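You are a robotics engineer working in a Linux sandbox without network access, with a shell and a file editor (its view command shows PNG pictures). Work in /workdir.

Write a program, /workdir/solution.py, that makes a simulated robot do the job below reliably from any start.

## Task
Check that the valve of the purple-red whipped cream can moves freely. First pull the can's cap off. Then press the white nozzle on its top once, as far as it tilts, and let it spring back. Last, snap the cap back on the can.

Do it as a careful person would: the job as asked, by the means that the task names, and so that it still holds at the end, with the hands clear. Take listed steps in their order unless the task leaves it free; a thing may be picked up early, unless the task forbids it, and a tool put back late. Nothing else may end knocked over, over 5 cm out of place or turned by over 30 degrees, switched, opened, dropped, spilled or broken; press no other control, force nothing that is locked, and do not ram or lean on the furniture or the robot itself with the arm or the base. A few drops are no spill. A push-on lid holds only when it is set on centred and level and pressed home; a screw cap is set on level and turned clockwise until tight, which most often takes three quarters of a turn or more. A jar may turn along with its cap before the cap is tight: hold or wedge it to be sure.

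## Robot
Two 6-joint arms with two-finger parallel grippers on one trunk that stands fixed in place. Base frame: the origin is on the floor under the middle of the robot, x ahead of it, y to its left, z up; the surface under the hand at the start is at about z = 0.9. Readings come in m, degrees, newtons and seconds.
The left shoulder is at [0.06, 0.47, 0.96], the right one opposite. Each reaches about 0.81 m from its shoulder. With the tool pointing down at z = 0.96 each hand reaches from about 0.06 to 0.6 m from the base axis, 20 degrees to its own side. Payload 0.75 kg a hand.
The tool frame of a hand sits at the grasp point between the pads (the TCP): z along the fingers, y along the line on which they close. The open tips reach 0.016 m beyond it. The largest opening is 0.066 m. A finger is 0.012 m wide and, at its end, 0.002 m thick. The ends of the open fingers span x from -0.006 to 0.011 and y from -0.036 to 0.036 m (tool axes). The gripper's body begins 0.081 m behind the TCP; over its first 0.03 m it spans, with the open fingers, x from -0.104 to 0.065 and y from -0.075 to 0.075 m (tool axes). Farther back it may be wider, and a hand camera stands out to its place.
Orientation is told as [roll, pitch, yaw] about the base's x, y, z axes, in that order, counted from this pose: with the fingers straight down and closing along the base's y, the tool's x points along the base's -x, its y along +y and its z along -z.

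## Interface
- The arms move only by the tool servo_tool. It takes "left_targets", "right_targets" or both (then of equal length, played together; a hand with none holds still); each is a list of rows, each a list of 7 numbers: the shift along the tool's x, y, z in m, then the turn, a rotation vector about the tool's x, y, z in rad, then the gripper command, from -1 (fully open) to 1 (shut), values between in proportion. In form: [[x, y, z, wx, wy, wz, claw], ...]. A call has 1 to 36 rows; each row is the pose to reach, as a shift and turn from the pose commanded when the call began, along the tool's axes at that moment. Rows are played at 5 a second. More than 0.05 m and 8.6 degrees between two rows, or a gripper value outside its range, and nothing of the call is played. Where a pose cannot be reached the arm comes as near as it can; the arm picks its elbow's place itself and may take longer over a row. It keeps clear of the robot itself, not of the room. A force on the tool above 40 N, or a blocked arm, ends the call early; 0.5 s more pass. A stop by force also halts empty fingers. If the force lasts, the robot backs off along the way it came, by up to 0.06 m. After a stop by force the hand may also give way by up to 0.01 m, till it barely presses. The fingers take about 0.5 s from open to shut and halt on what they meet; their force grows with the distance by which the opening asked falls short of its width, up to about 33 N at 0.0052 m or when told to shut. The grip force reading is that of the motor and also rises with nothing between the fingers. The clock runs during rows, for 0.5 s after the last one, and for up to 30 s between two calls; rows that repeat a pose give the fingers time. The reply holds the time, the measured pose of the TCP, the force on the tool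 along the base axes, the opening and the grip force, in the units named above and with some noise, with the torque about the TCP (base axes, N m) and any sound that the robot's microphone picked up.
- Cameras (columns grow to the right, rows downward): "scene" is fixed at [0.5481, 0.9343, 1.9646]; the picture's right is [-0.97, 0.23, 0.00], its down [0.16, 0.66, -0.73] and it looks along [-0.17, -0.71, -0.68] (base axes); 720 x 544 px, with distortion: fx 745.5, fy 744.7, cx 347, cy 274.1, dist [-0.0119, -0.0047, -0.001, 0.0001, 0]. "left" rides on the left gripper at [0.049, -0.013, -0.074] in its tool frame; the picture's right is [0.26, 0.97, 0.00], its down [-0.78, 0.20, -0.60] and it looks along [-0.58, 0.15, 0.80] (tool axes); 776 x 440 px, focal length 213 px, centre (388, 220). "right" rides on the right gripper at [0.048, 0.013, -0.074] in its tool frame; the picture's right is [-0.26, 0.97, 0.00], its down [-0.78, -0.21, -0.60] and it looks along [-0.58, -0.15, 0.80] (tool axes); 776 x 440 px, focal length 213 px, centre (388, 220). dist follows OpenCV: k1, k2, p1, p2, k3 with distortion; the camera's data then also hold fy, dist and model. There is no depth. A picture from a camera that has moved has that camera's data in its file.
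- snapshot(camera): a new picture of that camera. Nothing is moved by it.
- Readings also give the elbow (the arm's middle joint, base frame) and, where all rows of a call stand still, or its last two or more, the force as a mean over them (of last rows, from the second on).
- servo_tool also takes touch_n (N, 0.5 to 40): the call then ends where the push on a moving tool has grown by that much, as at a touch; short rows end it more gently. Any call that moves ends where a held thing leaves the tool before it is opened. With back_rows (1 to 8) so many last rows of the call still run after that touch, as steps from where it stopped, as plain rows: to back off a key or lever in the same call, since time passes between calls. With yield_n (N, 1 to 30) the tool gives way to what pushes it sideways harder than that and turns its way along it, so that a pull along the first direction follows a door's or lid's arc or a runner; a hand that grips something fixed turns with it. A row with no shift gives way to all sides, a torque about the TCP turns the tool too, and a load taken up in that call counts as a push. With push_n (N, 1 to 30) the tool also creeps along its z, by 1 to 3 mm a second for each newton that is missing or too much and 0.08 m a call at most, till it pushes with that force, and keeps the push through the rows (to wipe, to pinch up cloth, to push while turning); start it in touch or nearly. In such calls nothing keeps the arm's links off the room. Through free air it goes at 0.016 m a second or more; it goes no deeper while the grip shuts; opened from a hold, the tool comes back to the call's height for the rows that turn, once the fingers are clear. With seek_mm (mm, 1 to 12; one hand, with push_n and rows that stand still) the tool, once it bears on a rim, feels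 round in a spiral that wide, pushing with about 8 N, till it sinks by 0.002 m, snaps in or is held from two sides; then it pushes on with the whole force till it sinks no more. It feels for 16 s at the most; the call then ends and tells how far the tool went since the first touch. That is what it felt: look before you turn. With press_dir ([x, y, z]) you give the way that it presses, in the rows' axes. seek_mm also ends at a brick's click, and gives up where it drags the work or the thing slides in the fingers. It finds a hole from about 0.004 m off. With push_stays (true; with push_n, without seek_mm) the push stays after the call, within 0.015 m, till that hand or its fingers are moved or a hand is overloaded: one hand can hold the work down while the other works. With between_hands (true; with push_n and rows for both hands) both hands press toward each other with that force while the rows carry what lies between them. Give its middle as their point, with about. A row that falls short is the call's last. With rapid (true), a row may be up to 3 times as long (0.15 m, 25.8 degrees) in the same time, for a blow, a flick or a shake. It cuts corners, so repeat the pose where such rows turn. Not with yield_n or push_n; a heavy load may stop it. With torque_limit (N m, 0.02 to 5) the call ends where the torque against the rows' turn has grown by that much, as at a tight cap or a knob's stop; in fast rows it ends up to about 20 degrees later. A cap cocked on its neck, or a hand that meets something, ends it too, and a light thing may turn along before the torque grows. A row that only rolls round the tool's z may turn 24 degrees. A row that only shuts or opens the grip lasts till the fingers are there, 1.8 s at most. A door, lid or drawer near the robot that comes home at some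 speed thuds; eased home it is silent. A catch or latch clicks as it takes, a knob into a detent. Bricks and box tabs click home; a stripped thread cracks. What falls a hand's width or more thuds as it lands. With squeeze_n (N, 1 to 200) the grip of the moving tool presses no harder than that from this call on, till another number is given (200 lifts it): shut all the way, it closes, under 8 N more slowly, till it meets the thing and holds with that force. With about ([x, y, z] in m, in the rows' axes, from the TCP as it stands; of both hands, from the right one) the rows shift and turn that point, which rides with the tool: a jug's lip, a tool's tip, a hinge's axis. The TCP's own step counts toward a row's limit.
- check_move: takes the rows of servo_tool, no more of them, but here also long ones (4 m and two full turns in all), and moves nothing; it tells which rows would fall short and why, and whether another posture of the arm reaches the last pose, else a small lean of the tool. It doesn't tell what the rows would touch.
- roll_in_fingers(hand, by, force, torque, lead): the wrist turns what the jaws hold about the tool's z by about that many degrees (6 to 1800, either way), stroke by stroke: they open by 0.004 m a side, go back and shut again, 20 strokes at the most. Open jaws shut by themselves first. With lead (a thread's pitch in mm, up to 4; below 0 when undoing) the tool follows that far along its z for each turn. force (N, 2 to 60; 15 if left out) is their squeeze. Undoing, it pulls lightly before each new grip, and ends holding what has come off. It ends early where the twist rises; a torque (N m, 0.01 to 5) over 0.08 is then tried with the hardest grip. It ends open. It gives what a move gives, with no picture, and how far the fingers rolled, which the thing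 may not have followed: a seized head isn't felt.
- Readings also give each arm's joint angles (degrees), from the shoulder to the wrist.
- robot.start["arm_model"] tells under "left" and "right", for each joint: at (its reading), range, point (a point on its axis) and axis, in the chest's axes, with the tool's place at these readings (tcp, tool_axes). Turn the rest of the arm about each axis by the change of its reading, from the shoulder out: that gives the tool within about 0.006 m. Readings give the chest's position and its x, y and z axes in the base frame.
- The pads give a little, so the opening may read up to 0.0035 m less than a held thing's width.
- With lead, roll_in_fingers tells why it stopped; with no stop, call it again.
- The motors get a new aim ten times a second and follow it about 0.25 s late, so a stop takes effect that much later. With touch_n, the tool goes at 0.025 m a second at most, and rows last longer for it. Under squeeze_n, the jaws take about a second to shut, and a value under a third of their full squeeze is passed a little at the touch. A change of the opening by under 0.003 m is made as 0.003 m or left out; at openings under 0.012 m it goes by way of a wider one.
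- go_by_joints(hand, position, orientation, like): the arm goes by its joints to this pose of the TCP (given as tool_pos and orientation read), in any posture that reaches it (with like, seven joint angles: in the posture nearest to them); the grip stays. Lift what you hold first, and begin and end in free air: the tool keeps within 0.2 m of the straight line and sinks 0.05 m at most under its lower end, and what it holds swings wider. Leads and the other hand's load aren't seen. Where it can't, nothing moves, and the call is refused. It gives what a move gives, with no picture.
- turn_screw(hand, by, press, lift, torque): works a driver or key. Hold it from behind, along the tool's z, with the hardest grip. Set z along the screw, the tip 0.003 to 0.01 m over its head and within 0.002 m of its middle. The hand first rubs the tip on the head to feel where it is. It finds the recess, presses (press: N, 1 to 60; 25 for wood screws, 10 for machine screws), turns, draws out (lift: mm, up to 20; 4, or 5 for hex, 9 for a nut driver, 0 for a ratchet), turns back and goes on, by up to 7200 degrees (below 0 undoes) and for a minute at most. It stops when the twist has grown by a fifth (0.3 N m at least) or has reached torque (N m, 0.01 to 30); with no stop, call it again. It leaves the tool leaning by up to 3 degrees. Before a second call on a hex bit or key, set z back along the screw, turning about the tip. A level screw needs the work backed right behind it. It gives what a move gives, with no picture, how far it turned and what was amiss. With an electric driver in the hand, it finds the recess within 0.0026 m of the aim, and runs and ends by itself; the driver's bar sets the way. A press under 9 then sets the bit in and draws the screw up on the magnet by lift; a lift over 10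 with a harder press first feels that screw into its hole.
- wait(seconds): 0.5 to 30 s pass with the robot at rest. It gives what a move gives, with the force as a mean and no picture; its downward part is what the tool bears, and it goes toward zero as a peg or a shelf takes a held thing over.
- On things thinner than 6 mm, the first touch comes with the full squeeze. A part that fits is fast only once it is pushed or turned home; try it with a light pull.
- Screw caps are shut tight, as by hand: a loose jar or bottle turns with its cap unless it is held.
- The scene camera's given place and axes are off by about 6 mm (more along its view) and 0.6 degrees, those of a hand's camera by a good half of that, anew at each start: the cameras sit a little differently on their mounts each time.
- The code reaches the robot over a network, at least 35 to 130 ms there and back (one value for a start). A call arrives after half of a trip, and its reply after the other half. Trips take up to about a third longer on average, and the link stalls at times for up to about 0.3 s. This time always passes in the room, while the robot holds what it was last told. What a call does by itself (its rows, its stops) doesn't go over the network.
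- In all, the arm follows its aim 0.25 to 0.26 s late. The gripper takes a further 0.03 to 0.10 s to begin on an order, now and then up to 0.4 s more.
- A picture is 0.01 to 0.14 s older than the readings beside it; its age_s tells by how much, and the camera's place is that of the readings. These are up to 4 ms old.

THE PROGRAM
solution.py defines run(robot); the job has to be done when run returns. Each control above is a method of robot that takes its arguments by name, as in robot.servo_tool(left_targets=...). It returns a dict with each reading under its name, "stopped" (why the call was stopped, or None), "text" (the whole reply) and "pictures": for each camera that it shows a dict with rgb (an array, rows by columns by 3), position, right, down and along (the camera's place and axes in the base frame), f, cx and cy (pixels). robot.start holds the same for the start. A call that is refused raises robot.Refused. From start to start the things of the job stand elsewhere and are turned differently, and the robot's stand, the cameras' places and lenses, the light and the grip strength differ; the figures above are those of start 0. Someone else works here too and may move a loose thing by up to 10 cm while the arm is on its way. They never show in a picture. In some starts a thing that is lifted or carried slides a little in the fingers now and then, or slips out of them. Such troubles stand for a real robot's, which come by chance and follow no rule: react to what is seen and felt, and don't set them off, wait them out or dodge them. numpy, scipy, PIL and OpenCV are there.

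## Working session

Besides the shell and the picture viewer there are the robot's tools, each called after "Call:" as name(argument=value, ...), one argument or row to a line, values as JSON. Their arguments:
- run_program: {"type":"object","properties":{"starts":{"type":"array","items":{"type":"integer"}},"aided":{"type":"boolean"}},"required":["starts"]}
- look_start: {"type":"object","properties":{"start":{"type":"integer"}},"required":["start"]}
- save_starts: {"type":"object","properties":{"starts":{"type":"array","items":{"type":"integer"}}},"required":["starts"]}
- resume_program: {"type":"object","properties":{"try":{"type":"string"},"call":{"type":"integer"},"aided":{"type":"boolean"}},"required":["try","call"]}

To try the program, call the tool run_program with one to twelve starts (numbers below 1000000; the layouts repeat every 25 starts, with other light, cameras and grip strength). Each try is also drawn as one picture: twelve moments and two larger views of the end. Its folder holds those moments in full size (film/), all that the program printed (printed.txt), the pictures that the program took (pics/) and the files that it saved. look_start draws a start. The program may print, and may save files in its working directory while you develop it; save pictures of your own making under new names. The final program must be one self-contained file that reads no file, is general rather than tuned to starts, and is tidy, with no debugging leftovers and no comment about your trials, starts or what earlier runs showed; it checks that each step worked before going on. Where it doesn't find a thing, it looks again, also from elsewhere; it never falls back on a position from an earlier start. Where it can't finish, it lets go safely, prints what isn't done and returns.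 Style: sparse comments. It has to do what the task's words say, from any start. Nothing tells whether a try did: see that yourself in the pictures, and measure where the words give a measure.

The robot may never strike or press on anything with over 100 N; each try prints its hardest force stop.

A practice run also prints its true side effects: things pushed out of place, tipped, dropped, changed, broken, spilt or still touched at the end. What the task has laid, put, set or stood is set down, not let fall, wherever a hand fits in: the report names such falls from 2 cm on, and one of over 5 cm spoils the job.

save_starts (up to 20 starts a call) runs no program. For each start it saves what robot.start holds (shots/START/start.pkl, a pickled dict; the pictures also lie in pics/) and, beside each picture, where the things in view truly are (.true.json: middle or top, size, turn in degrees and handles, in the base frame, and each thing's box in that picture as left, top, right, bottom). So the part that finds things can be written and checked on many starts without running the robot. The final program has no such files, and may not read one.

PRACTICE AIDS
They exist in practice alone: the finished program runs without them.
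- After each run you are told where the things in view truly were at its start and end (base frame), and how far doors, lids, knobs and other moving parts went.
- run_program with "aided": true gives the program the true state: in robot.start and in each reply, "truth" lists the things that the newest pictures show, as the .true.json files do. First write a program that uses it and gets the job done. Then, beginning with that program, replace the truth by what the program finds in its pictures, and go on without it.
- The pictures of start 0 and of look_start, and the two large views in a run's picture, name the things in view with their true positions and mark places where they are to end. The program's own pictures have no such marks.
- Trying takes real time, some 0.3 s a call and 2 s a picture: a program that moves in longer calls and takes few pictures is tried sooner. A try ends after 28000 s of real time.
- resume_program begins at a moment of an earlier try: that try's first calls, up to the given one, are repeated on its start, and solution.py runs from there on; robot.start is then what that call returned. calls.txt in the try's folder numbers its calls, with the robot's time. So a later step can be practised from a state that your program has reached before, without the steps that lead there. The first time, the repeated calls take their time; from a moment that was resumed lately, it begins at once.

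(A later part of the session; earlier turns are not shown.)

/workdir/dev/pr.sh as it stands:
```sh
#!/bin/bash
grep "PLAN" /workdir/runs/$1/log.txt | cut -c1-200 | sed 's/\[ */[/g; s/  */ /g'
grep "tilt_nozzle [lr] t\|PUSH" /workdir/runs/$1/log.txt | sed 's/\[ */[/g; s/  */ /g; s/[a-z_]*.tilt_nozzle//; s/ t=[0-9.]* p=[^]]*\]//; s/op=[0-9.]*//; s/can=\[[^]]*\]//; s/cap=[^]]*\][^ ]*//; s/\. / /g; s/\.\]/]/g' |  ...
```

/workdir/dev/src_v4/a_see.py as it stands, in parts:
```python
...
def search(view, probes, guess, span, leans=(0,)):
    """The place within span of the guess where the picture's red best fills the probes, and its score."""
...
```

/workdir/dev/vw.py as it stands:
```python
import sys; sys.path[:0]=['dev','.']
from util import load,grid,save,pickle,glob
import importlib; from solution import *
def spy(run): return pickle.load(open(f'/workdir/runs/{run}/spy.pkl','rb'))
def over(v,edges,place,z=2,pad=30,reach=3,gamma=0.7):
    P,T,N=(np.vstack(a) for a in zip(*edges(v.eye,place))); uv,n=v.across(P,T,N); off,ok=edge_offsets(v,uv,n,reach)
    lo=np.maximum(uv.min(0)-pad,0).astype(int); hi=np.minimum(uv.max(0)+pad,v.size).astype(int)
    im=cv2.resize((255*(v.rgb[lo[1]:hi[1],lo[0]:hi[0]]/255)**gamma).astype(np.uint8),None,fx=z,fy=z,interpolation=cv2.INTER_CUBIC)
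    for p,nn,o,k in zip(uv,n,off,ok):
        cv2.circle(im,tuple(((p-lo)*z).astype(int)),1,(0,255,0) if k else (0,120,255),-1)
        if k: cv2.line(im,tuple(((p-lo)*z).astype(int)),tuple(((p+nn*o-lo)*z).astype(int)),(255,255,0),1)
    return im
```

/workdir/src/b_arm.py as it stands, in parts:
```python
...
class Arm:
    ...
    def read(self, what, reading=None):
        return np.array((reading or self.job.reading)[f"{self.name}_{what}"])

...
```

```bash
cd /workdir && for r in 032_start28 033_start29 034_start35; do echo == $r; dev/pr.sh $r 210; done
```

```text
== 032_start28
 PLAN turn=-134 holder=right cost=4.8 side=-1 shift=False askew=-2 [0.1 50.7 0. ] [0.1 50.7 0. ] [1.8 -44.5 26. ] [2.7 -52.5 28. ]
#52  l F=[-6 7 -6]  /0/-132.0  noz=1.5,-0.3   PUSH 2 [-0.1 1 -0.8] [-0.1 0 -0.1 2.6 -0.3 -1.7] [2.1 1 15.6] [-0.7 0.1 0.3]
#54  l F=[0 5 -4]  /0/-132.0  noz=2.8,-0.7   PUSH 4 [1.2 1.7 0.2] [-0 -0 -0.2 2.6 -0.5 -1.7] [5.7 3.9 16.9] [-0.5 -0 0.3]
#56  l F=[-1 7 -5]  /0/-132.0  noz=5.7,0.6   PUSH 6 [2.8 1 0.4] [0.1 -0.1 -0.2 2.8 -0.1 -1.9] [2.9 -1.1 15.4] [-0.4 0.1 0.3]
#58  l F=[21 -4 7]  /0/-132.0  noz=6.6,0.5   PUSH 8 [3.5 1 0.4] [0.2 -0 -0.3 2.6 -0.2 -1.8] [0.4 -3.5 15.8] [-0.5 0.1 0.3]
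#60  l F=[-1 12 -5]  /0/-132.0  noz=8.4,0.1 ['heard: click']   PUSH 10 [4.4 1 0.2] [0.4 -0.1 -0.2 2.2 -0.2 -1.7] [-3.8 -6.5 15 ] [-0.2 0 0.3]
#62  l F=[-5 18 -6]  /0/-132.0  noz=10.1,0.2   PUSH 12 [5.6 1.1 1.5] [0.4 -0 -0.6 2.2 0.1 -2 ] [-3.9 -7.9 15.7] [-0 -0.2 0.5]
#64  l F=[9 12 1]  /0/-132.0  noz=11.7,-0.5   PUSH 14 [7.1 1.3 2.1] [0.7 -0.1 -0.5 1.9 -0.2 -1.8] [-4.7 -8.9 16.6] [0.1 -0.1 0.5]
#66  l F=[-3 22 -4]  /0/-132.0  noz=12.3,0.4   PUSH 16 [7.9 0.9 2.6] [0.7 -0.1 -0.8 1.7 0.2 -1.6] [-5.8 -9.5 15.8] [0.2 -0.1 0.4]
#68  l F=[21 6 8]  /0/-132.0  noz=12.9,-1.3   PUSH 18 [8.9 1.6 3.5] [0.8 -0.2 -0.5 2.4 -0.4 -2 ] [-10 -13.5 17 ] [0.2 -0.1 0.4]
#70  l F=[-6 28 -6]  /0/-132.0  noz=14.0,-0.3   PUSH 20 [9.7 0.8 3.6] [0.8 -0.1 -0.7 2.4 0.2 -1.9] [-15.5 -18.3 14.9] [0.4 -0.2 0.4]
#72  l F=[-2 28 -4]  /1/-131.0  noz=13.6,0.2   PUSH 22 [9.9 0.7 4 ] [0.8 -0.1 -0.9 2.4 0.4 -2 ] [-13 -14.8 14.9] [0.5 -0.2 0.4]
#74  l F=[21 14 8]  /0/-132.0  noz=13.7,0.8   PUSH 24 [9.3 0.6 3.9] [0.7 -0.1 -0.9 2.7 0.3 -2 ] [-14.9 -16.3 14.7] [-0.1 0 0.4]
#76  l F=[5 -4 1]  /0/-132.0  noz=0.0,-0.0  
== 033_start29
 PLAN turn=75 holder=right cost=3.3 side=1 shift=False askew=16 [0.5 71.8 0. ] [0.5 71.8 0. ] [0.1 -53.1 42. ] [1.3 -21.1 38. ]
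#48  l F=[3 -8 1]  /0/73.0  noz=0.8,0.7   PUSH 2 [0.8 -1.6 0.3] [-0.3 -0.2 0.3 -0.5 0.1 -0 ] [-2 -1.3 10.8] [0.1 -0 0.2]
#50  l F=[0 -3 -4]  /0/73.0  noz=4.9,-0.6   PUSH 4 [3.5 -0.7 0.9] [-0.2 -0.3 0.2 -1 0.9 -0 ] [-1.5 3.2 11.5] [0.1 -0 0.1]
#52  l F=[-1 -7 -2]  /0/73.0  noz=7.3,-1.5   PUSH 6 [4.7 -0.7 0.9] [-0.1 -0.2 0.2 -1.2 1.4 0.1] [0.2 6 11.9] [0.1 -0 0 ]
#54  l F=[-3 -4 -5]  /0/73.0  noz=9.5,-2.2 ['heard: click']   PUSH 8 [6.3 0.4 1 ] [-0.1 -0.3 0.2 -1.3 1.9 0.3] [-0.5 8.8 12.4] [0.1 -0 0 ]
#56  l F=[-1 -14 2]  /0/73.0  noz=8.7,-2.4   PUSH 10 [5.9 0.2 1 ] [-0.1 -0.4 0.3 -1.4 1.8 0.3] [1.5 10.3 15.2] [-0.1 -0.8 0.1]
#58  l F=[-4 -10 -2]  /0/73.0  noz=11.7,-2.2   PUSH 12 [7.6 0 0.7] [-0.1 -0.3 0.1 -1.6 2.4 0.4] [3.3 12.8 11.9] [0 -0.9 0.1]
#60  l F=[-6 -8 -4]  /0/73.0  noz=13.8,-2.2   PUSH 14 [8.9 0.1 0.5] [-0.1 -0.2 0.1 -1.7 2.9 0.3] [6.2 19.9 12.9] [0.3 -1 -0 ]
#62  l F=[-7 -9 -5]  /1/73.0  noz=14.0,-3.0   PUSH 16 [9.1 0.5 0.7] [-0.1 -0.2 0 -1.7 3.2 0.4] [7.5 23.8 15.4] [0.2 -1.1 0.1]
#64  l F=[-1 -24 3]  /1/73.0  noz=14.0,-2.9   PUSH 18 [9.1 0.4 0.6] [-0.2 -0.2 0.1 -1.8 3.2 0.5] [4.7 25.7 14.6] [0.1 -0.8 0.3]
#66  l F=[4 -11 5]  /1/73.0  noz=0.0,0.0  
== 034_start35
 PLAN turn=-54 holder=left cost=1.0 side=-1 shift=False askew=-12 [0. -58.6 0. ] [0. -58.6 0. ] [0.1 53.8 42. ] [0.3 37.8 38. ]
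#48  r F=[-1 3 0]  /0/-53.0  noz=0.4,-0.2   PUSH 2 [0.7 1.1 1.4] [-0.5 0.1 -0.3 1.4 0 -1 ] [2 -5.3 16.1] [0.4 -1.1 0.2]
#50  r F=[0 4 0]  /0/-53.0  noz=1.9,-0.4   PUSH 4 [1.3 1.1 1.8] [-0.5 0.1 -0.3 1.2 0.2 -0.6] [2.9 -2.9 15 ] [0.5 -1.1 0.2]
#52  r F=[-1 9 2]  /0/-53.0  noz=3.5,-1.7   PUSH 6 [2.1 1.8 2 ] [-0.7 0.1 -0.2 1.1 -0.2 -0.5] [3.8 -2.2 14.6] [0.4 -1.1 0.2]
#54  r F=[-1 16 6]  /0/-53.0  noz=4.6,-1.5   PUSH 8 [2.7 1.6 1.9] [-0.7 0.1 -0.2 0.9 0 -0.5] [3.5 -1.1 13.5] [0.4 -1 0.2]
#56  r F=[-2 16 7]  /0/-53.0  noz=5.9,-1.7   PUSH 10 [3.6 1.9 1.7] [-0.7 0.1 -0.2 0.8 -0 -0.2] [2.9 -0.2 11.1] [0.4 -0.9 0.2]
#58  r F=[-9 7 -1]  /0/-53.0  noz=7.6,-1.3   PUSH 12 [4.5 1.5 1.8] [-0.7 0 -0.1 0.5 0.3 -0.1] [2.7 0.2 12.1] [0.4 -0.8 0.2]
#60  r F=[-7 12 2]  /0/-53.0  noz=8.9,-0.9 ['heard: click']   PUSH 14 [5.2 1.6 2 ] [-0.8 0.1 -0.3 0.5 0.6 -0.1] [6.4 -6.4 13.1] [0.3 -0.6 0.2]
#62  r F=[-6 21 9]  /0/-53.0  noz=10.2,-1.3   PUSH 16 [6.4 2 1.7] [-0.9 0.1 -0.3 0.5 0.7 -0.2] [7.5 -2.9 12.4] [0 -0.4 0 ]
#64  r F=[-7 17 6]  /1/-53.0  noz=11.8,-1.0   PUSH 18 [7 2.2 1.6] [-0.9 0 -0.2 0 0.7 0.5] [9.3 -9.5 12.4] [-0.1 -0.3 0 ]
#66  r F=[-9 18 3]  /1/-52.0  noz=13.0,-0.9   PUSH 20 [8.3 2 1.5] [-1.1 -0 -0.2 0 0.9 0.2] [13.7 -13 13.7] [0 -0.1 0 ]
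#68  r F=[-10 20 6]  /1/-52.0  noz=13.8,-0.8   PUSH 22 [8.5 1.9 1.7] [-1 -0 -0.2 -0.2 1.1 0.2] [13 -11.7 15 ] [0.1 0.1 0 ]
#70  r F=[-12 19 6]  /1/-51.0  noz=14.0,-0.5   PUSH 24 [8.7 1.6 1.6] [-1.1 -0.1 -0.2 -0.4 1.4 0.3] [13.3 -14.9 15 ] [0.1 0.2 -0.1]
#72  r F=[-12 24 8]  /2/-50.0  noz=14.0,-0.3   PUSH 26 [8.7 1.8 1.4] [-1.1 -0.1 -0.2 -0.8 1.5 0.9] [12.9 -15.1 14.6] [0.1 0.4 0 ]
#74  r F=[4 6 4]  /2/-51.0  noz=0.0,0.0  
```

```bash
cd /workdir && cat src/a_see.py src/b_arm.py src/c_job.py > dev/src_v5.py && ./mk.sh x1 && cat dev/sm.py | head -40
```

```text
"""one-line summaries of runs"""
import sys,re,os; sys.path[:0]=['dev','.']
from vw import *
np.set_printoptions(precision=1,suppress=True,linewidth=200)
for d in sorted(glob.glob(f'runs/{sys.argv[1]}_*'),key=lambda d:int(d.split('start')[1])):
    log=open(d+'/log.txt').read(); L=log.splitlines()
    def F(l): return np.linalg.norm([float(x) for x in re.search(r'F=\[([^]]*)\]',l).group(1).split()])
    op=lambda l: re.search(r'op=([0-9.]+)',l).group(1)
    pick=lambda w:[l for l in L if l.startswith('#') and re.search(w,l.split(' t=')[0]) and ' snap ' not in l]
    tug=pick('tug'); tilt=pick('tilt_nozzle'); snap=pick(r'snap_cap \w|push_home'); grips=pick('grip [lr]$')
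    click=[i for i,l in enumerate(tilt) if 'click' in l]
    P=[l for l in L if 'PUSH' in l]; M=[[float(x) for x in re.search(r'\[([^]]*)\]',l).group(1).split()] for l in L if 'MISS' in l]
    caps=np.array([[float(x) for x in re.search(r'\[([^]]*)\]',l).group(1).split()] for l in L if ' CAP' in l])
    out=f"{d.split('start')[1]:>4} grips={[op(l) for l in grips if float(op(l))<65.3]} tug={len(tug)} click={click} steps={len(P)} Fmax={max([F(l) for l in tilt],default=0):.0f} push={len(snap)}"
    if snap: out+=f" op={op(snap[-1])} miss={np.round(np.linalg.norm(np.array(M)[-len(snap)-1:,:2],axis=1),1)}"
    out+=f" heard={[re.sub('heard: ','',h) for h in re.findall(r'heard: [a-z ,]+',log)]}"
    if len(caps): out+=f' slid={np.round(np.linalg.norm(np.diff(caps,axis=0),axis=1)).astype(int)}'
    if 'shift=[' in log: out+=' SHIFT'
    print(out.replace("'",''))
    for l in L:
        if re.search(r'Lost|Trouble|Error|Refused|stopped|blocked|left the tool|NOTE|Not done',l) and not l.startswith('    '): print('       ',l[:200])
```

Call:
run_program(
  starts=[37,38,39,40,41,42,43,44,45,46,47,48],
)

```text
start 37: the program ran to its end; ended at 136 s after 125 calls; force stops 0; side effects: none; picture: runs/035_start37/film.png
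truly, at the start (base frame, m): whipped cream can middle [0.435, -0.062, 0.984], turned 47.0 degrees; can cap middle [0.435, -0.062, 1.088], turned 47.0 degrees; measuring jug middle [0.425, 0.54, 0.972], turned -80.0 degrees; kitchen scale tare button middle [0.548, 0.449, 0.919], slid to -0.0 (shut 0.0, open 0.002); kitchen scale middle [0.63, 0.51, 0.909], turned -86.0 degrees
truly, at the end (base frame, m): whipped cream can middle [0.432, -0.059, 0.984], turned 47.0 degrees; can cap middle [0.432, -0.059, 1.088], turned 52.0 degrees; banana slice middle [0.767, -0.248, 0.931], turned -120.0 degrees
truly, parts that move: kitchen scale tare button slides from 0 (shut) to 2 (open) mm: -0 at the start, -0 to -0 on the way, -0 at the end; cream nozzle turns from 0 (shut) to 14 (open) degrees: -0 at the start, -0 to 14 on the way, 0 at the end; valve stem turns from -14 (shut) to 14 (open) degrees: 0 at the start, -0.8 to 0.9 on the way, 0 at the end

start 38: the program ran to its end; ended at 120 s after 110 calls; force stops 0; side effects: none; picture: runs/035_start38/film.png
truly, at the start (base frame, m): whipped cream can middle [0.42, -0.001, 0.984], turned 59.0 degrees; can cap middle [0.42, -0.001, 1.088], turned 59.0 degrees; measuring jug middle [0.375, 0.59, 0.972], turned -80.0 degrees; kitchen scale tare button middle [0.498, 0.499, 0.919], slid to -0.0 (shut 0.0, open 0.002); kitchen scale middle [0.58, 0.56, 0.909], turned -86.0 degrees
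truly, at the end (base frame, m): whipped cream can middle [0.421, -0.002, 0.984], turned 59.0 degrees; can cap middle [0.421, -0.002, 1.088], turned 57.0 degrees; banana slice middle [0.751, -0.159, 0.936], turned 159.0 degrees; glass of banana pudding middle [0.765, -0.077, 0.98], turned -92.0 degrees; embossed plate middle [0.752, -0.224, 0.929], turned -78.0 degrees; banana slice middle [0.78, -0.154, 0.94], turned -10.0 degrees; banana slice middle [0.776, -0.184, 0.932], turned 74.0 degrees
truly, parts that move: kitchen scale tare button slides from 0 (shut) to 2 (open) mm: -0 at the start, -0 to -0 on the way, -0 at the end; cream nozzle turns from 0 (shut) to 14 (open) degrees: -0 at the start, -0 to 14 on the way, 0 at the end; valve stem turns from -14 (shut) to 14 (open) degrees: 0 at the start, -1.1 to 1.6 on the way, 0 at the end

start 39: the program ran to its end; ended at 120 s after 104 calls; force stops 0; side effects: none; picture: runs/035_start39/film.png
truly, at the start (base frame, m): whipped cream can middle [0.418, 0.043, 0.984], turned -92.0 degrees; can cap middle [0.418, 0.043, 1.088], turned -92.0 degrees; stand mixer beater middle [0.67, -0.61, 1.031], turned to 0.0 degrees (shut 0.0, open 180.0); mixer bowl middle [0.67, -0.628, 1.016], turned -90.0 degrees
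truly, at the end (base frame, m): whipped cream can middle [0.416, 0.044, 0.984], turned -91.0 degrees; can cap middle [0.416, 0.044, 1.088], turned -90.0 degrees; banana slice middle [0.685, -0.198, 0.937], turned 74.0 degrees; banana slice middle [0.697, -0.169, 0.934], turned -38.0 degrees; banana slice middle [0.717, -0.148, 0.931], turned -120.0 degrees; banana slice middle [0.716, -0.196, 0.931], turned 46.0 degrees; banana slice middle [0.716, -0.226, 0.939], turned -150.0 degrees; banana slice middle [0.751, -0.109, 0.936], turned 159.0 degrees; glass of banana pudding middle [0.765, -0.027, 0.98], turned -92.0 degrees; embossed plate middle [0.752, -0.174, 0.929], turned -78.0 degrees; banana slice middle [0.747, -0.221, 0.932], turned 129.0 degrees; banana slice middle [0.768, -0.168, 0.939], turned 99.0 degrees; banana slice middle [0.78, -0.104, 0.94], turned -10.0 degrees; banana slice middle [0.776, -0.134, 0.932], turned 74.0 degrees; banana slice middle [0.778, -0.166, 0.94], turned -81.0 degrees; stemless glass middle [0.67, 0.39, 0.96], turned -92.0 degrees
truly, parts that move: stand mixer beater turns from 0 (shut) to 180 (open) degrees: 0 at the start, 0 to 0 on the way, 0 at the end; cream nozzle turns from 0 (shut) to 14 (open) degrees: -0 at the start, -0 to 13.2 on the way, 0 at the end; valve stem turns from -14 (shut) to 14 (open) degrees: -0 at the start, -0 to 4.2 on the way, 0 at the end

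start 40: the program ran to its end; ended at 120 s after 116 calls; force stops 0; side effects: none; picture: runs/035_start40/film.png
truly, at the start (base frame, m): whipped cream can middle [0.393, 0.061, 0.984], turned 26.0 degrees; can cap middle [0.393, 0.061, 1.088], turned 26.0 degrees; stand mixer beater middle [0.62, -0.56, 1.031], turned to 0.0 degrees (shut 0.0, open 180.0); mixer bowl middle [0.62, -0.578, 1.016], turned -90.0 degrees; stand mixer head middle [0.701, -0.56, 1.186], turned to -0.0 degrees (shut 0.0, open 50.0)
truly, at the end (base frame, m): whipped cream can middle [0.391, 0.061, 0.984], turned 27.0 degrees; can cap middle [0.391, 0.061, 1.088], turned 22.0 degrees; banana slice middle [0.635, -0.148, 0.937], turned 74.0 degrees; banana slice middle [0.647, -0.119, 0.934], turned -38.0 degrees; banana slice middle [0.667, -0.098, 0.931], turned -120.0 degrees; banana slice middle [0.666, -0.146, 0.931], turned 46.0 degrees; banana slice middle [0.666, -0.176, 0.939], turned -150.0 degrees; banana slice middle [0.701, -0.059, 0.936], turned 159.0 degrees; glass of banana pudding middle [0.715, 0.023, 0.98], turned -92.0 degrees; embossed plate middle [0.702, -0.124, 0.929], turned -78.0 degrees; banana slice middle [0.697, -0.171, 0.932], turned 129.0 degrees; banana slice middle [0.718, -0.118, 0.939], turned 99.0 degrees; banana slice middle [0.726, -0.084, 0.932], turned 74.0 degrees; banana slice middle [0.73, -0.054, 0.94], turned -10.0 degrees; banana slice middle [0.728, -0.116, 0.94], turned -81.0 degrees; banana slice middle [0.728, -0.148, 0.946], turned -93.0 degrees
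truly, parts that move: stand mixer beater turns from 0 (shut) to 180 (open) degrees: 0 at the start, 0 to 0 on the way, 0 at the end; stand mixer head turns from 0 (shut) to 50 (open) degrees: -0 at the start, -0 to -0 on the way, -0 at the end; cream nozzle turns from 0 (shut) to 14 (open) degrees: -0 at the start, -0 to 14 on the way, 0 at the end; valve stem turns from -14 (shut) to 14 (open) degrees: 0 at the start, -1.6 to 1.8 on the way, -0 at the end

start 41: the program ran to its end; ended at 147 s after 125 calls; force stops 0; side effects: none; picture: runs/035_start41/film.png
truly, at the start (base frame, m): whipped cream can middle [0.403, -0.002, 0.984], turned 60.0 degrees; can cap middle [0.403, -0.002, 1.088], turned 60.0 degrees; stand mixer beater middle [0.67, -0.61, 1.031], turned to 0.0 degrees (shut 0.0, open 180.0); mixer bowl middle [0.67, -0.628, 1.016], turned -90.0 degrees
truly, at the end (base frame, m): whipped cream can middle [0.404, -0.004, 0.984], turned 59.0 degrees; can cap middle [0.404, -0.004, 1.088], turned 57.0 degrees; banana slice middle [0.685, -0.198, 0.937], turned 74.0 degrees; banana slice middle [0.697, -0.169, 0.934], turned -38.0 degrees; banana slice middle [0.717, -0.148, 0.931], turned -120.0 degrees; banana slice middle [0.716, -0.196, 0.931], turned 46.0 degrees; banana slice middle [0.716, -0.226, 0.939], turned -150.0 degrees; vanilla wafer middle [0.738, -0.015, 1.003], turned -102.0 degrees; banana slice middle [0.751, -0.109, 0.936], turned 159.0 degrees; embossed plate middle [0.752, -0.174, 0.929], turned -78.0 degrees; banana slice middle [0.747, -0.221, 0.932], turned 129.0 degrees; vanilla wafer middle [0.763, -0.011, 1.009], turned -114.0 degrees; glass of banana pudding middle [0.765, -0.027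, 0.98], turned -92.0 degrees; banana slice middle [0.768, -0.168, 0.939], turned 99.0 degrees; vanilla wafer middle [0.776, -0.009, 0.999], turned 62.0 degrees; banana slice middle [0.776, -0.134, 0.932], turned 74.0 degrees
truly, parts that move: stand mixer beater turns from 0 (shut) to 180 (open) degrees: 0 at the start, 0 to 0 on the way, 0 at the end; cream nozzle turns from 0 (shut) to 14 (open) degrees: -0 at the start, -0 to 14 on the way, 0 at the end; valve stem turns from -14 (shut) to 14 (open) degrees: -0 at the start, -0 to 0.7 on the way, -0 at the end

start 42: the program ran to its end; ended at 164 s after 131 calls; force stops 0; side effects: none; picture: runs/035_start42/film.png
truly, at the start (base frame, m): whipped cream can middle [0.598, 0.012, 0.984], turned -92.0 degrees; can cap middle [0.598, 0.012, 1.088], turned -92.0 degrees
truly, at the end (base frame, m): whipped cream can middle [0.596, 0.015, 0.984], turned -86.0 degrees; can cap middle [0.596, 0.015, 1.088], turned -92.0 degrees; banana slice middle [0.835, 0.002, 0.937], turned 74.0 degrees; banana slice middle [0.866, -0.026, 0.939], turned -150.0 degrees; banana slice middle [0.847, 0.031, 0.934], turned -38.0 degrees; banana slice middle [0.866, 0.004, 0.931], turned 46.0 degrees; banana slice middle [0.867, 0.052, 0.931], turned -120.0 degrees; banana slice middle [0.897, -0.021, 0.932], turned 129.0 degrees; embossed plate middle [0.902, 0.026, 0.929], turned -78.0 degrees; stand mixer beater middle [0.82, -0.41, 1.031], turned to 0.0 degrees (shut 0.0, open 180.0); banana slice middle [0.927, -0.03, 0.934], turned -65.0 degrees; mixer bowl middle [0.82, -0.428, 1.016], turned -90.0 degrees; banana slice middle [0.928, 0.002, 0.946], turned -93.0 degrees; banana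 slice middle [0.926, 0.0, 0.939], turned -176.0 degrees; banana slice middle [0.925, 0.0, 0.931], turned 101.0 degrees; banana slice middle [0.918, 0.032, 0.939], turned 99.0 degrees
truly, parts that move: cream nozzle turns from 0 (shut) to 14 (open) degrees: 0 at the start, 0 to 14 on the way, 0 at the end; valve stem turns from -14 (shut) to 14 (open) degrees: 0 at the start, 0 to 9.4 on the way, 0 at the end; stand mixer beater turns from 0 (shut) to 180 (open) degrees: 0 at the start, 0 to 0 on the way, 0 at the end

start 43: the program ran to its end; ended at 126 s after 111 calls; force stops 0; side effects: none; picture: runs/035_start43/film.png
truly, at the start (base frame, m): whipped cream can middle [0.299, -0.117, 0.984], turned -4.0 degrees; can cap middle [0.299, -0.117, 1.088], turned -4.0 degrees; measuring jug middle [0.325, 0.74, 0.972], turned -80.0 degrees; kitchen scale tare button middle [0.448, 0.649, 0.919], slid to -0.0 (shut 0.0, open 0.002); stemless glass middle [0.62, 0.49, 0.96], turned -92.0 degrees; stand mixer beater middle [0.62, -0.51, 1.031], turned to 0.0 degrees (shut 0.0, open 180.0); mixer bowl middle [0.62, -0.528, 1.016], turned -90.0 degrees; kitchen scale middle [0.53, 0.71, 0.909], turned -86.0 degrees
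truly, at the end (base frame, m): whipped cream can middle [0.298, -0.117, 0.984], turned -4.0 degrees; can cap middle [0.298, -0.117, 1.088], turned -20.0 degrees; banana slice middle [0.635, -0.098, 0.937], turned 74.0 degrees; banana slice middle [0.647, -0.069, 0.934], turned -38.0 degrees; banana slice middle [0.667, -0.048, 0.931], turned -120.0 degrees
truly, parts that move: kitchen scale tare button slides from 0 (shut) to 2 (open) mm: -0 at the start, -0 to -0 on the way, -0 at the end; stand mixer beater turns from 0 (shut) to 180 (open) degrees: 0 at the start, 0 to 0 on the way, 0 at the end; cream nozzle turns from 0 (shut) to 14 (open) degrees: -0 at the start, -0 to 14 on the way, 0 at the end; valve stem turns from -14 (shut) to 14 (open) degrees: -0 at the start, -0 to 10.3 on the way, 0 at the end

start 44: the program ran to its end; ended at 229 s after 212 calls; force stops 1, the hardest at 40 N; side effects: none; picture: runs/035_start44/film.png
truly, at the start (base frame, m): whipped cream can middle [0.422, 0.001, 0.984], turned 31.0 degrees; can cap middle [0.422, 0.001, 1.088], turned 31.0 degrees; kitchen scale tare button middle [0.448, 0.749, 0.919], slid to -0.0 (shut 0.0, open 0.002); stemless glass middle [0.62, 0.59, 0.96], turned -92.0 degrees; measuring jug middle [0.325, 0.84, 0.972], turned -80.0 degrees
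truly, at the end (base frame, m): whipped cream can middle [0.423, 0.0, 0.984], turned 30.0 degrees; can cap middle [0.423, 0.0, 1.088], turned 23.0 degrees; banana slice middle [0.635, 0.002, 0.937], turned 74.0 degrees; banana slice middle [0.647, 0.031, 0.934], turned -38.0 degrees; banana slice middle [0.666, -0.026, 0.939], turned -150.0 degrees; banana slice middle [0.667, 0.052, 0.931], turned -120.0 degrees; banana slice middle [0.666, 0.004, 0.931], turned 46.0 degrees; banana slice middle [0.697, -0.021, 0.932], turned 129.0 degrees; banana slice middle [0.701, 0.091, 0.936], turned 159.0 degrees; glass of banana pudding middle [0.715, 0.173, 0.98], turned -92.0 degrees; embossed plate middle [0.702, 0.026, 0.929], turned -78.0 degrees; banana slice middle [0.718, 0.032, 0.939], turned 99.0 degrees; banana slice middle [0.727, -0.03, 0.934], turned -65.0 degrees; banana slice middle [0.726, 0.066, 0.932], turned 74.0 degrees; banana slice middle [0.728, 0.002, 0.946], turned -93.0 degrees; banana slice middle [0.73, 0.096, 0.94], turned -10.0 degrees
truly, parts that move: kitchen scale tare button slides from 0 (shut) to 2 (open) mm: -0 at the start, -0 to -0 on the way, -0 at the end; stand mixer beater turns from 0 (shut) to 180 (open) degrees: 0 at the start, 0 to 0 on the way, 0 at the end; cream nozzle turns from 0 (shut) to 14 (open) degrees: 0 at the start, 0 to 14 on the way, 0 at the end; valve stem turns from -14 (shut) to 14 (open) degrees: -0 at the start, -1.3 to 1 on the way, 0 at the end

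start 45: the program ran to its end; ended at 116 s after 105 calls; force stops 0; side effects: none; picture: runs/035_start45/film.png
truly, at the start (base frame, m): whipped cream can middle [0.517, 0.003, 0.984], turned -93.0 degrees; measuring jug middle [0.375, 0.74, 0.972], turned -80.0 degrees; stand mixer beater middle [0.67, -0.51, 1.031], turned to 0.0 degrees (shut 0.0, open 180.0); mixer bowl middle [0.67, -0.528, 1.016], turned -90.0 degrees; stemless glass middle [0.67, 0.49, 0.96], turned -92.0 degrees; kitchen scale middle [0.58, 0.71, 0.909], turned -86.0 degrees
truly, at the end (base frame, m): whipped cream can middle [0.517, 0.003, 0.984], turned -93.0 degrees; can cap middle [0.517, 0.003, 1.088], turned -86.0 degrees; banana slice middle [0.685, -0.098, 0.937], turned 74.0 degrees; banana slice middle [0.697, -0.069, 0.934], turned -38.0 degrees; banana slice middle [0.716, -0.126, 0.939], turned -150.0 degrees; banana slice middle [0.716, -0.096, 0.931], turned 46.0 degrees; banana slice middle [0.717, -0.048, 0.931], turned -120.0 degrees; banana slice middle [0.747, -0.121, 0.932], turned 129.0 degrees; embossed plate middle [0.752, -0.074, 0.929], turned -78.0 degrees; banana slice middle [0.751, -0.009, 0.936], turned 159.0 degrees; banana slice middle [0.768, -0.068, 0.939], turned 99.0 degrees; banana slice middle [0.778, -0.098, 0.946], turned -93.0 degrees; banana slice middle [0.776, -0.1, 0.939], turned -176.0 degrees; banana slice middle [0.775, -0.1, 0.931], turned 101.0 degrees; banana slice middle [0.777, -0.13, 0.934], turned -65.0 degrees; vanilla wafer middle [0.763, 0.089, 1.009], turned -114.0 degrees
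truly, parts that move: stand mixer beater turns from 0 (shut) to 180 (open) degrees: 0 at the start, 0 to 0 on the way, 0 at the end; cream nozzle turns from 0 (shut) to 14 (open) degrees: 0 at the start, 0 to 14 on the way, -0 at the end; valve stem turns from -14 (shut) to 14 (open) degrees: -0 at the start, -0 to 9.4 on the way, 0 at the end

start 46: the program ran to its end; ended at 124 s after 117 calls; force stops 0; side effects: none; picture: runs/035_start46/film.png
truly, at the start (base frame, m): whipped cream can middle [0.358, -0.022, 0.984], turned -6.0 degrees; can cap middle [0.358, -0.022, 1.088], turned -6.0 degrees
truly, at the end (base frame, m): whipped cream can middle [0.349, -0.028, 0.984], turned 5.0 degrees; can cap middle [0.349, -0.028, 1.088], turned -13.0 degrees; banana slice middle [0.685, -0.198, 0.937], turned 74.0 degrees; banana slice middle [0.697, -0.169, 0.934], turned -38.0 degrees
truly, parts that move: cream nozzle turns from 0 (shut) to 14 (open) degrees: 0 at the start, 0 to 14 on the way, 0 at the end; valve stem turns from -14 (shut) to 14 (open) degrees: -0 at the start, -0 to 6.5 on the way, 0 at the end

start 47: the program ran to its end; ended at 134 s after 118 calls; force stops 1, the hardest at 40 N; side effects: none; picture: runs/035_start47/film.png
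truly, at the start (base frame, m): whipped cream can middle [0.497, -0.067, 0.984], turned -177.0 degrees; can cap middle [0.497, -0.067, 1.088], turned -177.0 degrees; measuring jug middle [0.375, 0.64, 0.972], turned -80.0 degrees; kitchen scale tare button middle [0.498, 0.549, 0.919], slid to -0.0 (shut 0.0, open 0.002); kitchen scale middle [0.58, 0.61, 0.909], turned -86.0 degrees; stemless glass middle [0.67, 0.39, 0.96], turned -92.0 degrees
truly, at the end (base frame, m): whipped cream can middle [0.498, -0.067, 0.984], turned -176.0 degrees; can cap middle [0.498, -0.067, 1.088], turned -174.0 degrees; banana slice middle [0.685, -0.198, 0.937], turned 74.0 degrees; banana slice middle [0.697, -0.169, 0.934], turned -38.0 degrees; glass of banana pudding middle [0.765, -0.027, 0.98], turned -92.0 degrees; banana slice middle [0.717, -0.148, 0.931], turned -120.0 degrees; banana slice middle [0.716, -0.226, 0.939], turned -150.0 degrees; banana slice middle [0.716, -0.196, 0.931], turned 46.0 degrees; banana slice middle [0.751, -0.109, 0.936], turned 159.0 degrees; banana slice middle [0.747, -0.221, 0.932], turned 129.0 degrees; embossed plate middle [0.752, -0.174, 0.929], turned -78.0 degrees; banana slice middle [0.768, -0.168, 0.939], turned 99.0 degrees; banana slice middle [0.78, -0.104, 0.94], turned -10.0 degrees; banana slice middle [0.778, -0.198, 0.946], turned -93.0 degrees; banana slice middle [0.778, -0.166, 0.94], turned -81.0 degrees; banana slice middle [0.776, -0.2, 0.939], turned -176.0 degrees
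truly, parts that move: kitchen scale tare button slides from 0 (shut) to 2 (open) mm: -0 at the start, -0 to -0 on the way, -0 at the end; cream nozzle turns from 0 (shut) to 14 (open) degrees: -0 at the start, -0 to 14 on the way, 0 at the end; valve stem turns from -14 (shut) to 14 (open) degrees: 0 at the start, -1.4 to 1.1 on the way, -0 at the end

start 48: the program ran to its end; ended at 118 s after 108 calls; force stops 0; side effects: none; picture: runs/035_start48/film.png
truly, at the start (base frame, m): whipped cream can middle [0.394, 0.096, 0.984], turned -176.0 degrees; can cap middle [0.394, 0.096, 1.088], turned -176.0 degrees; stand mixer beater middle [0.67, -0.56, 1.031], turned to 0.0 degrees (shut 0.0, open 180.0); mixer bowl middle [0.67, -0.578, 1.016], turned -90.0 degrees
truly, at the end (base frame, m): whipped cream can middle [0.396, 0.094, 0.984], turned -177.0 degrees; can cap middle [0.396, 0.094, 1.088], turned -171.0 degrees; banana slice middle [0.685, -0.148, 0.937], turned 74.0 degrees; banana slice middle [0.697, -0.119, 0.934], turned -38.0 degrees; banana slice middle [0.717, -0.098, 0.931], turned -120.0 degrees; banana slice middle [0.716, -0.146, 0.931], turned 46.0 degrees; banana slice middle [0.716, -0.176, 0.939], turned -150.0 degrees; banana slice middle [0.751, -0.059, 0.936], turned 159.0 degrees
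truly, parts that move: stand mixer beater turns from 0 (shut) to 180 (open) degrees: 0 at the start, 0 to 0 on the way, 0 at the end; cream nozzle turns from 0 (shut) to 14 (open) degrees: -0 at the start, -0 to 14 on the way, 0 at the end; valve stem turns from -14 (shut) to 14 (open) degrees: -0 at the start, -1.8 to -0 on the way, 0 at the end
```

```bash
cd /workdir && python3 dev/sm.py 035 | cut -c1-330; for s in 39 42 43 45; do echo == $s; dev/pr.sh 035_start$s 210; done
```

```text
  37 grips=[64.4, 34.2, 32.8] tug=4 click=[5] steps=13 Fmax=26 push=3 op=32.8 miss=[0.7 0.7 0.7 1.7] heard=[pop, click, snap] slid=[0 1 1 1 1 1 1 7 0]
  38 grips=[64.9, 33.7, 32.6] tug=3 click=[4] steps=10 Fmax=27 push=4 op=32.6 miss=[0.6 0.6 0.7 0.8 0.9] heard=[pop, click, snap] slid=[3 1 2 2 2 1 1]
  39 grips=[65.1, 34.6, 33.5] tug=2 click=[5] steps=10 Fmax=24 push=4 op=33.5 miss=[0.8 1.6 2.1 2.1 1.5] heard=[pop, click, snap] slid=[0 1 0 0 7]
  40 grips=[64.8, 34.0, 32.7] tug=3 click=[5] steps=14 Fmax=26 push=3 op=32.7 miss=[0.2 0.2 0.3 0.1] heard=[pop, click, snap] slid=[0 1 1 1 7 1]
  41 grips=[64.4, 33.8, 33.5, 32.6] tug=10 click=[3] steps=8 Fmax=25 push=4 op=32.6 miss=[0.6 0.6 0.7 1.1 0.9] heard=[pop, click, snap] slid=[11  1  1  1  1  1  9]
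  42 grips=[64.7, 35.0, 34.7] tug=2 click=[4] steps=12 Fmax=24 push=2 op=34.7 miss=[0.4 0.8 0.9] heard=[pop, click, snap] slid=[1 1 1 1 1 7 1] SHIFT
  43 grips=[64.4, 35.0, 32.8] tug=2 click=[5] steps=15 Fmax=24 push=3 op=32.8 miss=[0.4 0.7 0.8 0.5] heard=[pop, click, snap] slid=[0 0 0 1 1 2 9]
  44 grips=[64.8, 34.7, 33.9, 33.4, 32.7] tug=8 click=[4] steps=13 Fmax=29 push=15 op=32.8 miss=[2.4 2.8 3.  3.1 0.8 2.8 2.9 1.6 1.7 0.5 1.5 2.3 1.3 0.9 0.3 0.4] heard=[pop, click, snap] slid=[ 2  1  0  2 10  3  1  0  0  1  1  1  2  1  1  1  3  2  3  2  2  2  2  1  1  8  3  3  1]
        #95 snap_cap/push_home l t=100.3 p=[ 420.5    2.4 1088.7] F=[-4  5  0] op=33.9  stopped in row 3 (left hand): the force on the tool passed its limit at 40 N (the readings are from after the stop); the
           NOTE snap_cap Trouble("the cap doesn't snap on")
           NOTE snap_cap Trouble("the cap doesn't snap on")
  45 grips=[64.5, 34.8, 33.3] tug=4 click=[4] steps=10 Fmax=19 push=5 op=33.3 miss=[0.2 0.7 0.7 0.6 0.5 0.6] heard=[pop, click, snap] slid=[0 0 1 0 7]
  46 grips=[65.1, 34.7, 33.0] tug=4 click=[5] steps=14 Fmax=25 push=4 op=33.0 miss=[1.1 0.6 0.3 0.3 0.5] heard=[pop, click, snap] slid=[0 0 1 3 0 4]
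  47 grips=[64.5, 33.7, 32.1] tug=3 click=[3] steps=8 Fmax=27 push=4 op=32.1 miss=[0.4 0.5 1.  1.1 0.9] heard=[pop, click, snap] slid=[ 1  1  0  0  1 10]
        #72 press_nozzle/tilt_nozzle r t=77.2 p=[ 518.9  -67.6 1107.6] F=[-8 -7 -5] op=33.7  stopped in row 3 (right hand): the force on the tool passed its limit at 40 N (the readings are from after the stop
  48 grips=[64.9, 35.0, 34.3] tug=3 click=[3] steps=9 Fmax=20 push=4 op=34.3 miss=[0.2 0.3 0.2 0.5 0.8] heard=[pop, click, snap] slid=[ 0  0  1  1  1  1 11  2]
== 39
 PLAN turn=-98 holder=right cost=1.6 side=-1 shift=False askew=8 [0.5 70.9 0. ] [0.5 70.9 0. ] [0.1 -50.5 42. ] [0.7 -26.5 38. ]
#47  l F=[3 -3 1]    PUSH 2 [-1.3 -1.2 0.6] [0.2 -0 -0 -0.1 0 0.5] [-2.4 -2.6 13.6] [-0.5 0.6 0.2]
#49  l F=[3 -3 4]    PUSH 4 [1.2 -2 1.4] [0.3 -0 0 0.5 -0.7 0.2] [1.3 -2.3 12.3] [-0.5 0.6 0.2]
#51  l F=[4 -2 5]    PUSH 6 [3.4 -2 1.7] [0.1 0 -0 1.5 -1.4 -0.4] [-5 -10.3 11.6] [-0.4 0.6 0.3]
#53  l F=[0 7 0]    PUSH 8 [4 -2.2 1.6] [0.1 -0 0 1.8 -1.5 -0.9] [2.7 -10.2 13.3] [-0.4 0.4 0.4]
#55  l F=[6 0 7]    PUSH 10 [5.2 -2.2 1.5] [0.1 -0 0.1 1.7 -1.9 -0.7] [0.3 -12 15.8] [-0.4 0.3 0.3]
#57  l F=[2 7 2]  ['heard: click']   PUSH 12 [5.7 -2.3 1.8] [0.1 -0 0.1 2 -2 -0.8] [3.3 -12.9 14.9] [-0.1 0.4 0.2]
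#59  l F=[2 9 4]    PUSH 14 [6.6 -2.7 1.4] [0.1 -0 0.2 2.5 -2.3 -1.4] [0.4 -14.4 12.9] [0.3 0.3 0.1]
#61  l F=[-2 18 -2]    PUSH 16 [7.9 -2.7 1.6] [0.1 -0 0.1 3 -2.5 -1.7] [-3 -20.4 13 ] [0.5 0.2 0.2]
#63  l F=[-2 23 -2]    PUSH 18 [7.9 -2.7 1.5] [0 -0 0.1 3.1 -2.5 -1.9] [-1.3 -21.7 13.5] [0.4 0.1 0.2]
#65  l F=[-2 24 -1]    PUSH 20 [8 -3.4 1.7] [0.1 -0 0 3.1 -2.4 -1.7] [-0.8 -21.9 12.9] [0.6 0 0.2]
#67  l F=[2 -2 0]   
== 42
 PLAN turn=-95 holder=right cost=4.1 side=-1 shift=[-40.5 40. 0. ] askew=14 [1.6 65.3 0. ] [0.5 61.8 0. ] [0.7 -40. 34. ] [0.5 -32. 28. ]
#59  l F=[-1 3 -3]    PUSH 2 [1 0.1 -1.1] [0.2 -0 0 -0.2 -0.6 0.2] [1.6 2.7 12.1] [0.8 -0 0.6]
#61  l F=[2 1 1]    PUSH 4 [2.6 0.1 0.2] [0.3 0 -0 0.2 -0.9 0 ] [-3.9 -4.3 13.5] [0.7 0.1 0.6]
#63  l F=[-5 10 -3]    PUSH 6 [3.2 -0.9 0.6] [0.3 -0 -0.1 0.6 -0.9 -0.4] [-4 -3.7 12.4] [0.6 0.2 0.6]
#65  l F=[-1 10 0]    PUSH 8 [4.8 -1.8 1 ] [0.5 -0 -0.1 0.1 -0.9 0.1] [-7.9 -9.3 13.2] [0.6 0.2 0.7]
#67  l F=[4 9 1]  ['heard: click']   PUSH 10 [5.8 -2.7 1.3] [0.5 -0 -0.1 0.5 -1 -0.2] [-5.2 -8.7 12.6] [0.3 0.4 0.7]
#69  l F=[7 6 4]    PUSH 12 [7.5 -3.5 2.6] [0.6 -0 -0.1 1.4 -1.5 -1 ] [-9.8 -14.2 15.2] [-0.2 0.3 0.6]
#71  l F=[1 14 0]    PUSH 14 [8.7 -3.8 2.7] [0.8 0 -0.1 0.6 -1.4 -0.3] [-8.5 -15.1 11.2] [0.3 0.2 0.8]
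#73  l F=[5 13 2]    PUSH 16 [9.5 -4.2 2.9] [1 0 -0.2 0.7 -1.5 0.1] [-11.1 -17.6 13 ] [0.3 0.6 0.4]
#75  l F=[9 8 6]    PUSH 18 [9.9 -5.5 2.6] [1.1 0 -0.1 1.6 -1.8 -1.4] [-7.6 -17.5 15.4] [-0.1 1.1 -0.2]
#77  l F=[8 13 6]    PUSH 20 [10.2 -5.1 3.4] [1.2 0 -0.1 1.4 -2.1 -1.3] [-14.7 -25 11.8] [0.5 0.9 -0.2]
#79  l F=[1 24 -1]    PUSH 22 [10.3 -5.4 3.1] [1.2 0 -0.1 1.8 -2.3 -1.4] [-10.5 -26.2 13.1] [0.2 0.7 -0.4]
#81  l F=[2 22 0]    PUSH 24 [10 -5.1 3 ] [1.2 0.1 -0.1 1.9 -2.2 -1.2] [-11.4 -26.4 13.4] [0.3 0.4 -0.6]
#83  l F=[2 -3 1]   
== 43
 PLAN turn=-6 holder=left cost=0.4 side=-1 shift=False askew=2 [0. -67.1 0. ] [0. -67.1 0. ] [0.1 55.8 42. ] [0.3 71.8 38. ]
#41  r F=[1 3 -1]    PUSH 2 [-1.1 -2.7 1.1] [-0 0 -0 -2.3 0 1.8] [-1.2 6.1 15 ] [0.3 0.4 0.3]
#43  r F=[0 3 0]    PUSH 4 [1.5 -3.3 2.1] [-0 -0 0 -3.3 -0.5 2.5] [0.8 3.4 15 ] [0.2 0.4 0.2]
#45  r F=[-2 2 3]    PUSH 6 [2.9 -3.5 2.5] [0.1 -0 0.1 -4.3 -1 3.2] [-0.3 5 13.4] [-0 0.3 0.1]
#47  r F=[-4 2 2]    PUSH 8 [3.8 -4.4 2.5] [-0.1 -0.1 0.1 -4.5 -1 3.3] [3.4 5.4 14.9] [-0.3 0 -0.1]
#49  r F=[-2 7 6]    PUSH 10 [4.7 -4.1 3.3] [-0.2 -0.1 0.2 -4.7 -1.6 3.5] [4.3 1.7 13.3] [-0.6 0 -0.3]
#51  r F=[-8 6 3]  ['heard: click']   PUSH 12 [6.2 -5 3.5] [-0.4 -0.1 0.1 -4.8 -1.5 3.2] [9.5 -3.8 16.7] [-0.8 -0 -0.1]
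#53  r F=[-10 5 5]    PUSH 14 [6.1 -5.1 3.8] [-0.5 -0.2 0.2 -4.6 -1.6 3.3] [12.1 -4.1 14.7] [-0.7 0 -0.2]
#55  r F=[-12 1 2]    PUSH 16 [7.5 -5 4.3] [-0.5 -0.1 0.2 -4.7 -2 3.4] [17.7 -6.7 17 ] [-0.6 -0.1 -0.1]
#57  r F=[-14 1 2]    PUSH 18 [8.7 -6 4 ] [-0.5 -0.1 0.1 -5.8 -2 4.6] [19.8 -6.6 15.7] [-0.7 -0.2 -0.2]
#59  r F=[-16 6 5]    PUSH 20 [9 -5.6 4.8] [-0.7 -0.1 0.1 -5.1 -2.1 3.6] [20.5 -9 15.4] [-0.6 -0.1 -0.3]
#61  r F=[-17 2 2]    PUSH 22 [9.7 -6.2 4.4] [-0.6 -0.2 0.2 -5.8 -2.3 4.5] [24.4 -8.6 16.6] [-0.7 -0.3 -0.4]
#63  r F=[-16 6 8]    PUSH 24 [10.4 -7.2 5.1] [-0.8 -0.2 0.2 -6 -2.6 4.6] [27.6 -4.4 15.5] [-1.7 -0.9 -0.6]
#65  r F=[-19 4 6]    PUSH 26 [10.7 -7.1 5.8] [-0.8 -0.1 0.2 -6.4 -3.1 5 ] [27.6 -4 13.8] [-2.2 -1.3 -0.6]
#67  r F=[-24 2 0]    PUSH 28 [11 -8.3 5.9] [-1.1 -0.1 0.2 -6.2 -3.2 4.6] [27.3 -1.9 13.5] [-3.1 -1.5 -0.6]
#69  r F=[-22 0 2]    PUSH 30 [10.8 -8.7 5.9] [-1 -0.1 0.2 -7.5 -3.7 5.7] [29.6 -2.2 14.3] [-4 -1.7 -0.7]
#71  r F=[4 6 2]   
== 45
 PLAN turn=-96 holder=right cost=3.1 side=-1 shift=False askew=14 [0.5 61.8 0. ] [0.5 61.8 0. ] [0.5 -46. 34. ] [0.7 -30. 28. ]
#47  l F=[4 -3 2]    PUSH 2 [0.7 -1.6 1.3] [0.3 -0.1 0.1 -0.1 -0.2 0.3] [-2.4 -2.8 15.1] [0.4 -0.6 0.5]
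#49  l F=[2 -1 2]    PUSH 4 [2 -2.4 1.5] [0.3 -0.1 0.2 0.5 -0.4 -0.1] [-2.3 -2.6 15.5] [0.5 -0.5 0.6]
#51  l F=[2 2 2]    PUSH 6 [4 -3.3 1.4] [0.3 -0.1 0.1 1.4 -0.6 -0.5] [-4.5 -4.3 15 ] [0.5 -0.5 0.6]
#53  l F=[4 1 4]    PUSH 8 [5.4 -3.3 1.9] [0.3 -0.1 0.1 1.8 -1 -0.9] [-4.2 -3.9 15.3] [0.5 -0.4 0.6]
#55  l F=[5 4 3]  ['heard: click']   PUSH 10 [7 -4.4 3 ] [0.2 -0.1 0.2 2.6 -1.4 -1.2] [-4.4 -5.3 14.9] [0.4 -0.3 0.6]
#57  l F=[3 8 2]    PUSH 12 [8.4 -5.4 2.5] [0.2 -0.1 0.1 3.8 -1.6 -2.2] [-4.9 -6.1 13.4] [0.3 -0.1 0.5]
#59  l F=[10 3 6]    PUSH 14 [9.5 -6.5 3.8] [0.1 -0.2 0.2 4.7 -2.1 -2.9] [-4.1 -7.7 13.8] [0.1 0.2 0.5]
#61  l F=[-2 17 -1]    PUSH 16 [10.2 -6.7 3.7] [0 -0.1 0.1 5.7 -2.1 -3.8] [-6.2 -11.4 13.9] [0.1 0.3 0.4]
#63  l F=[12 6 8]    PUSH 18 [10.2 -6.2 4.1] [0 -0.2 0.3 5.4 -2.7 -3.2] [-9.7 -14.4 11.9] [0.1 0.4 0.3]
#65  l F=[3 19 3]    PUSH 20 [10.2 -6.3 4.1] [0.1 -0.1 0.3 5.2 -2.8 -3.1] [-13.4 -18 12.2] [0.2 0.6 0.3]
#67  l F=[2 -2 -1]   
```

```bash
cd /workdir && grep -n -A32 "def tilt_nozzle" dev/src_v4.py | cut -c1-170; python3 - <<'E'
import re,glob,numpy as np
for d in sorted(glob.glob('/workdir/runs/028_*')+glob.glob('/workdir/runs/035_*')):
    L=open(d+'/log.txt').read().splitlines()
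    p=[l for l in L if 'PLAN' in l][-1]
    turn=float(re.search(r'turn=(-?\d+)',p).group(1)); op='right' if 'holder=left' in p else 'left'
    t=[l for l in L if 'tilt_nozzle' in l and ' p=' in l]
    pos=np.array([float(x) for x in re.search(r'p=\[([^]]*)\]',t[0]).group(1).split()])
    rad=np.degrees(np.arctan2(pos[1]-(470 if op=='left' else -470),pos[0]-60))
    n=int(re.match(r'#(\d+)',t[0]).group(1))-1
    P=np.array([[float(x) for x in re.search(r'\[([^]]*)\]',l).group(1).split()] for l in L if 'PUSH' in l])
    print(d[-11:],n,op,'turn',turn,'radial share %.2f'%np.cos(np.radians(turn-rad)),re.search(r'askew=\S+',p).group(0),p[p.rfind('['):],'end',P[-1])
E
```

```text
028_start25 52 right turn -18.0 radial share 0.54 askew=9 [ 0.3 52.6 38. ] end [8.8 0.8 1.2]
028_start26 45 left turn -117.0 radial share 0.42 askew=10 [  0.6 -46.6  28. ] end [ 7.5  0.9 -0.8]
028_start27 53 right turn -75.0 radial share -0.48 askew=-13 [ 0.7 17.8 38. ] end [ 9.9 -0.9  2.2]
028_start28 51 left turn -134.0 radial share -0.03 askew=-2 [  2.7 -52.5  28. ] end [6.7 0.4 0.1]
028_start29 47 left turn 75.0 radial share -0.65 askew=16 [  1.3 -21.1  38. ] end [ 6.4  0.9 -1. ]
028_start30 51 right turn 123.0 radial share 0.37 askew=-6 [ 0.3 49.6 28. ] end [ 8.1 -0.6  0.4]
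028_start31 43 left turn -141.0 radial share -0.17 askew=-2 [  0.3 -59.   38. ] end [ 7.8  0.7 -0.5]
028_start32 44 right turn -15.0 radial share 0.39 askew=2 [ 0.3 63.  38. ] end [10.4 -0.5  1.2]
028_start33 43 left turn 3.0 radial share 0.63 askew=-7 [  0.9 -70.5  28. ] end [ 8.8 -0.3 -0.8]
028_start34 48 right turn 108.0 radial share 0.38 askew=-7 [ 0.1 34.9 38. ] end [ 8.7 -0.3  2.8]
028_start35 47 right turn -54.0 radial share -0.35 askew=-12 [ 0.3 37.8 38. ] end [ 7.6 -0.3 -0. ]
028_start36 49 left turn 54.0 radial share -0.38 askew=15 [  0.3 -40.6  38. ] end [ 7.6  0.3 -0.7]
035_start37 54 left turn 48.0 radial share -0.27 askew=7 [  0.6 -38.7  28. ] end [8.8 0.6 0.4]
035_start38 44 left turn 60.0 radial share -0.44 askew=17 [  0.3 -37.1  38. ] end [ 7.4 -0.4 -1.7]
035_start39 46 left turn -98.0 radial share 0.63 askew=8 [  0.7 -26.5  38. ] end [ 8.  -3.4  1.7]
035_start40 43 left turn 24.0 radial share 0.21 askew=3 [  0.1 -58.5  38. ] end [11.   1.6  3.4]
035_start41 64 left turn 60.0 radial share -0.43 askew=9 [  0.7 -29.5  38. ] end [ 8.4 -0.9  0.9]
035_start42 58 left turn -95.0 radial share 0.53 askew=14 [  0.5 -32.   28. ] end [10.  -5.1  3. ]
035_start43 40 right turn -6.0 radial share 0.40 askew=2 [ 0.3 71.8 38. ] end [10.8 -8.7  5.9]
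035_start44 40 left turn 30.0 radial share 0.08 askew=2 [  0.  -52.1  38. ] end [9.2 0.6 3.3]
035_start45 46 left turn -96.0 radial share 0.59 askew=14 [  0.7 -30.   28. ] end [10.2 -6.3  4.1]
035_start46 47 right turn -6.0 radial share 0.42 askew=2 [ 0.3 72.3 38. ] end [12.2 -3.4  4.8]
035_start47 57 right turn -175.0 radial share -0.81 askew=22 [ 2.7 83.1 28. ] end [ 3.  -0.1 -0. ]
035_start48 44 left turn -174.0 radial share -0.62 askew=-14 [  1.3 -80.4  38. ] end [8.5 0.6 0.2]grep: dev/src_v4.py: No such file or directory
```

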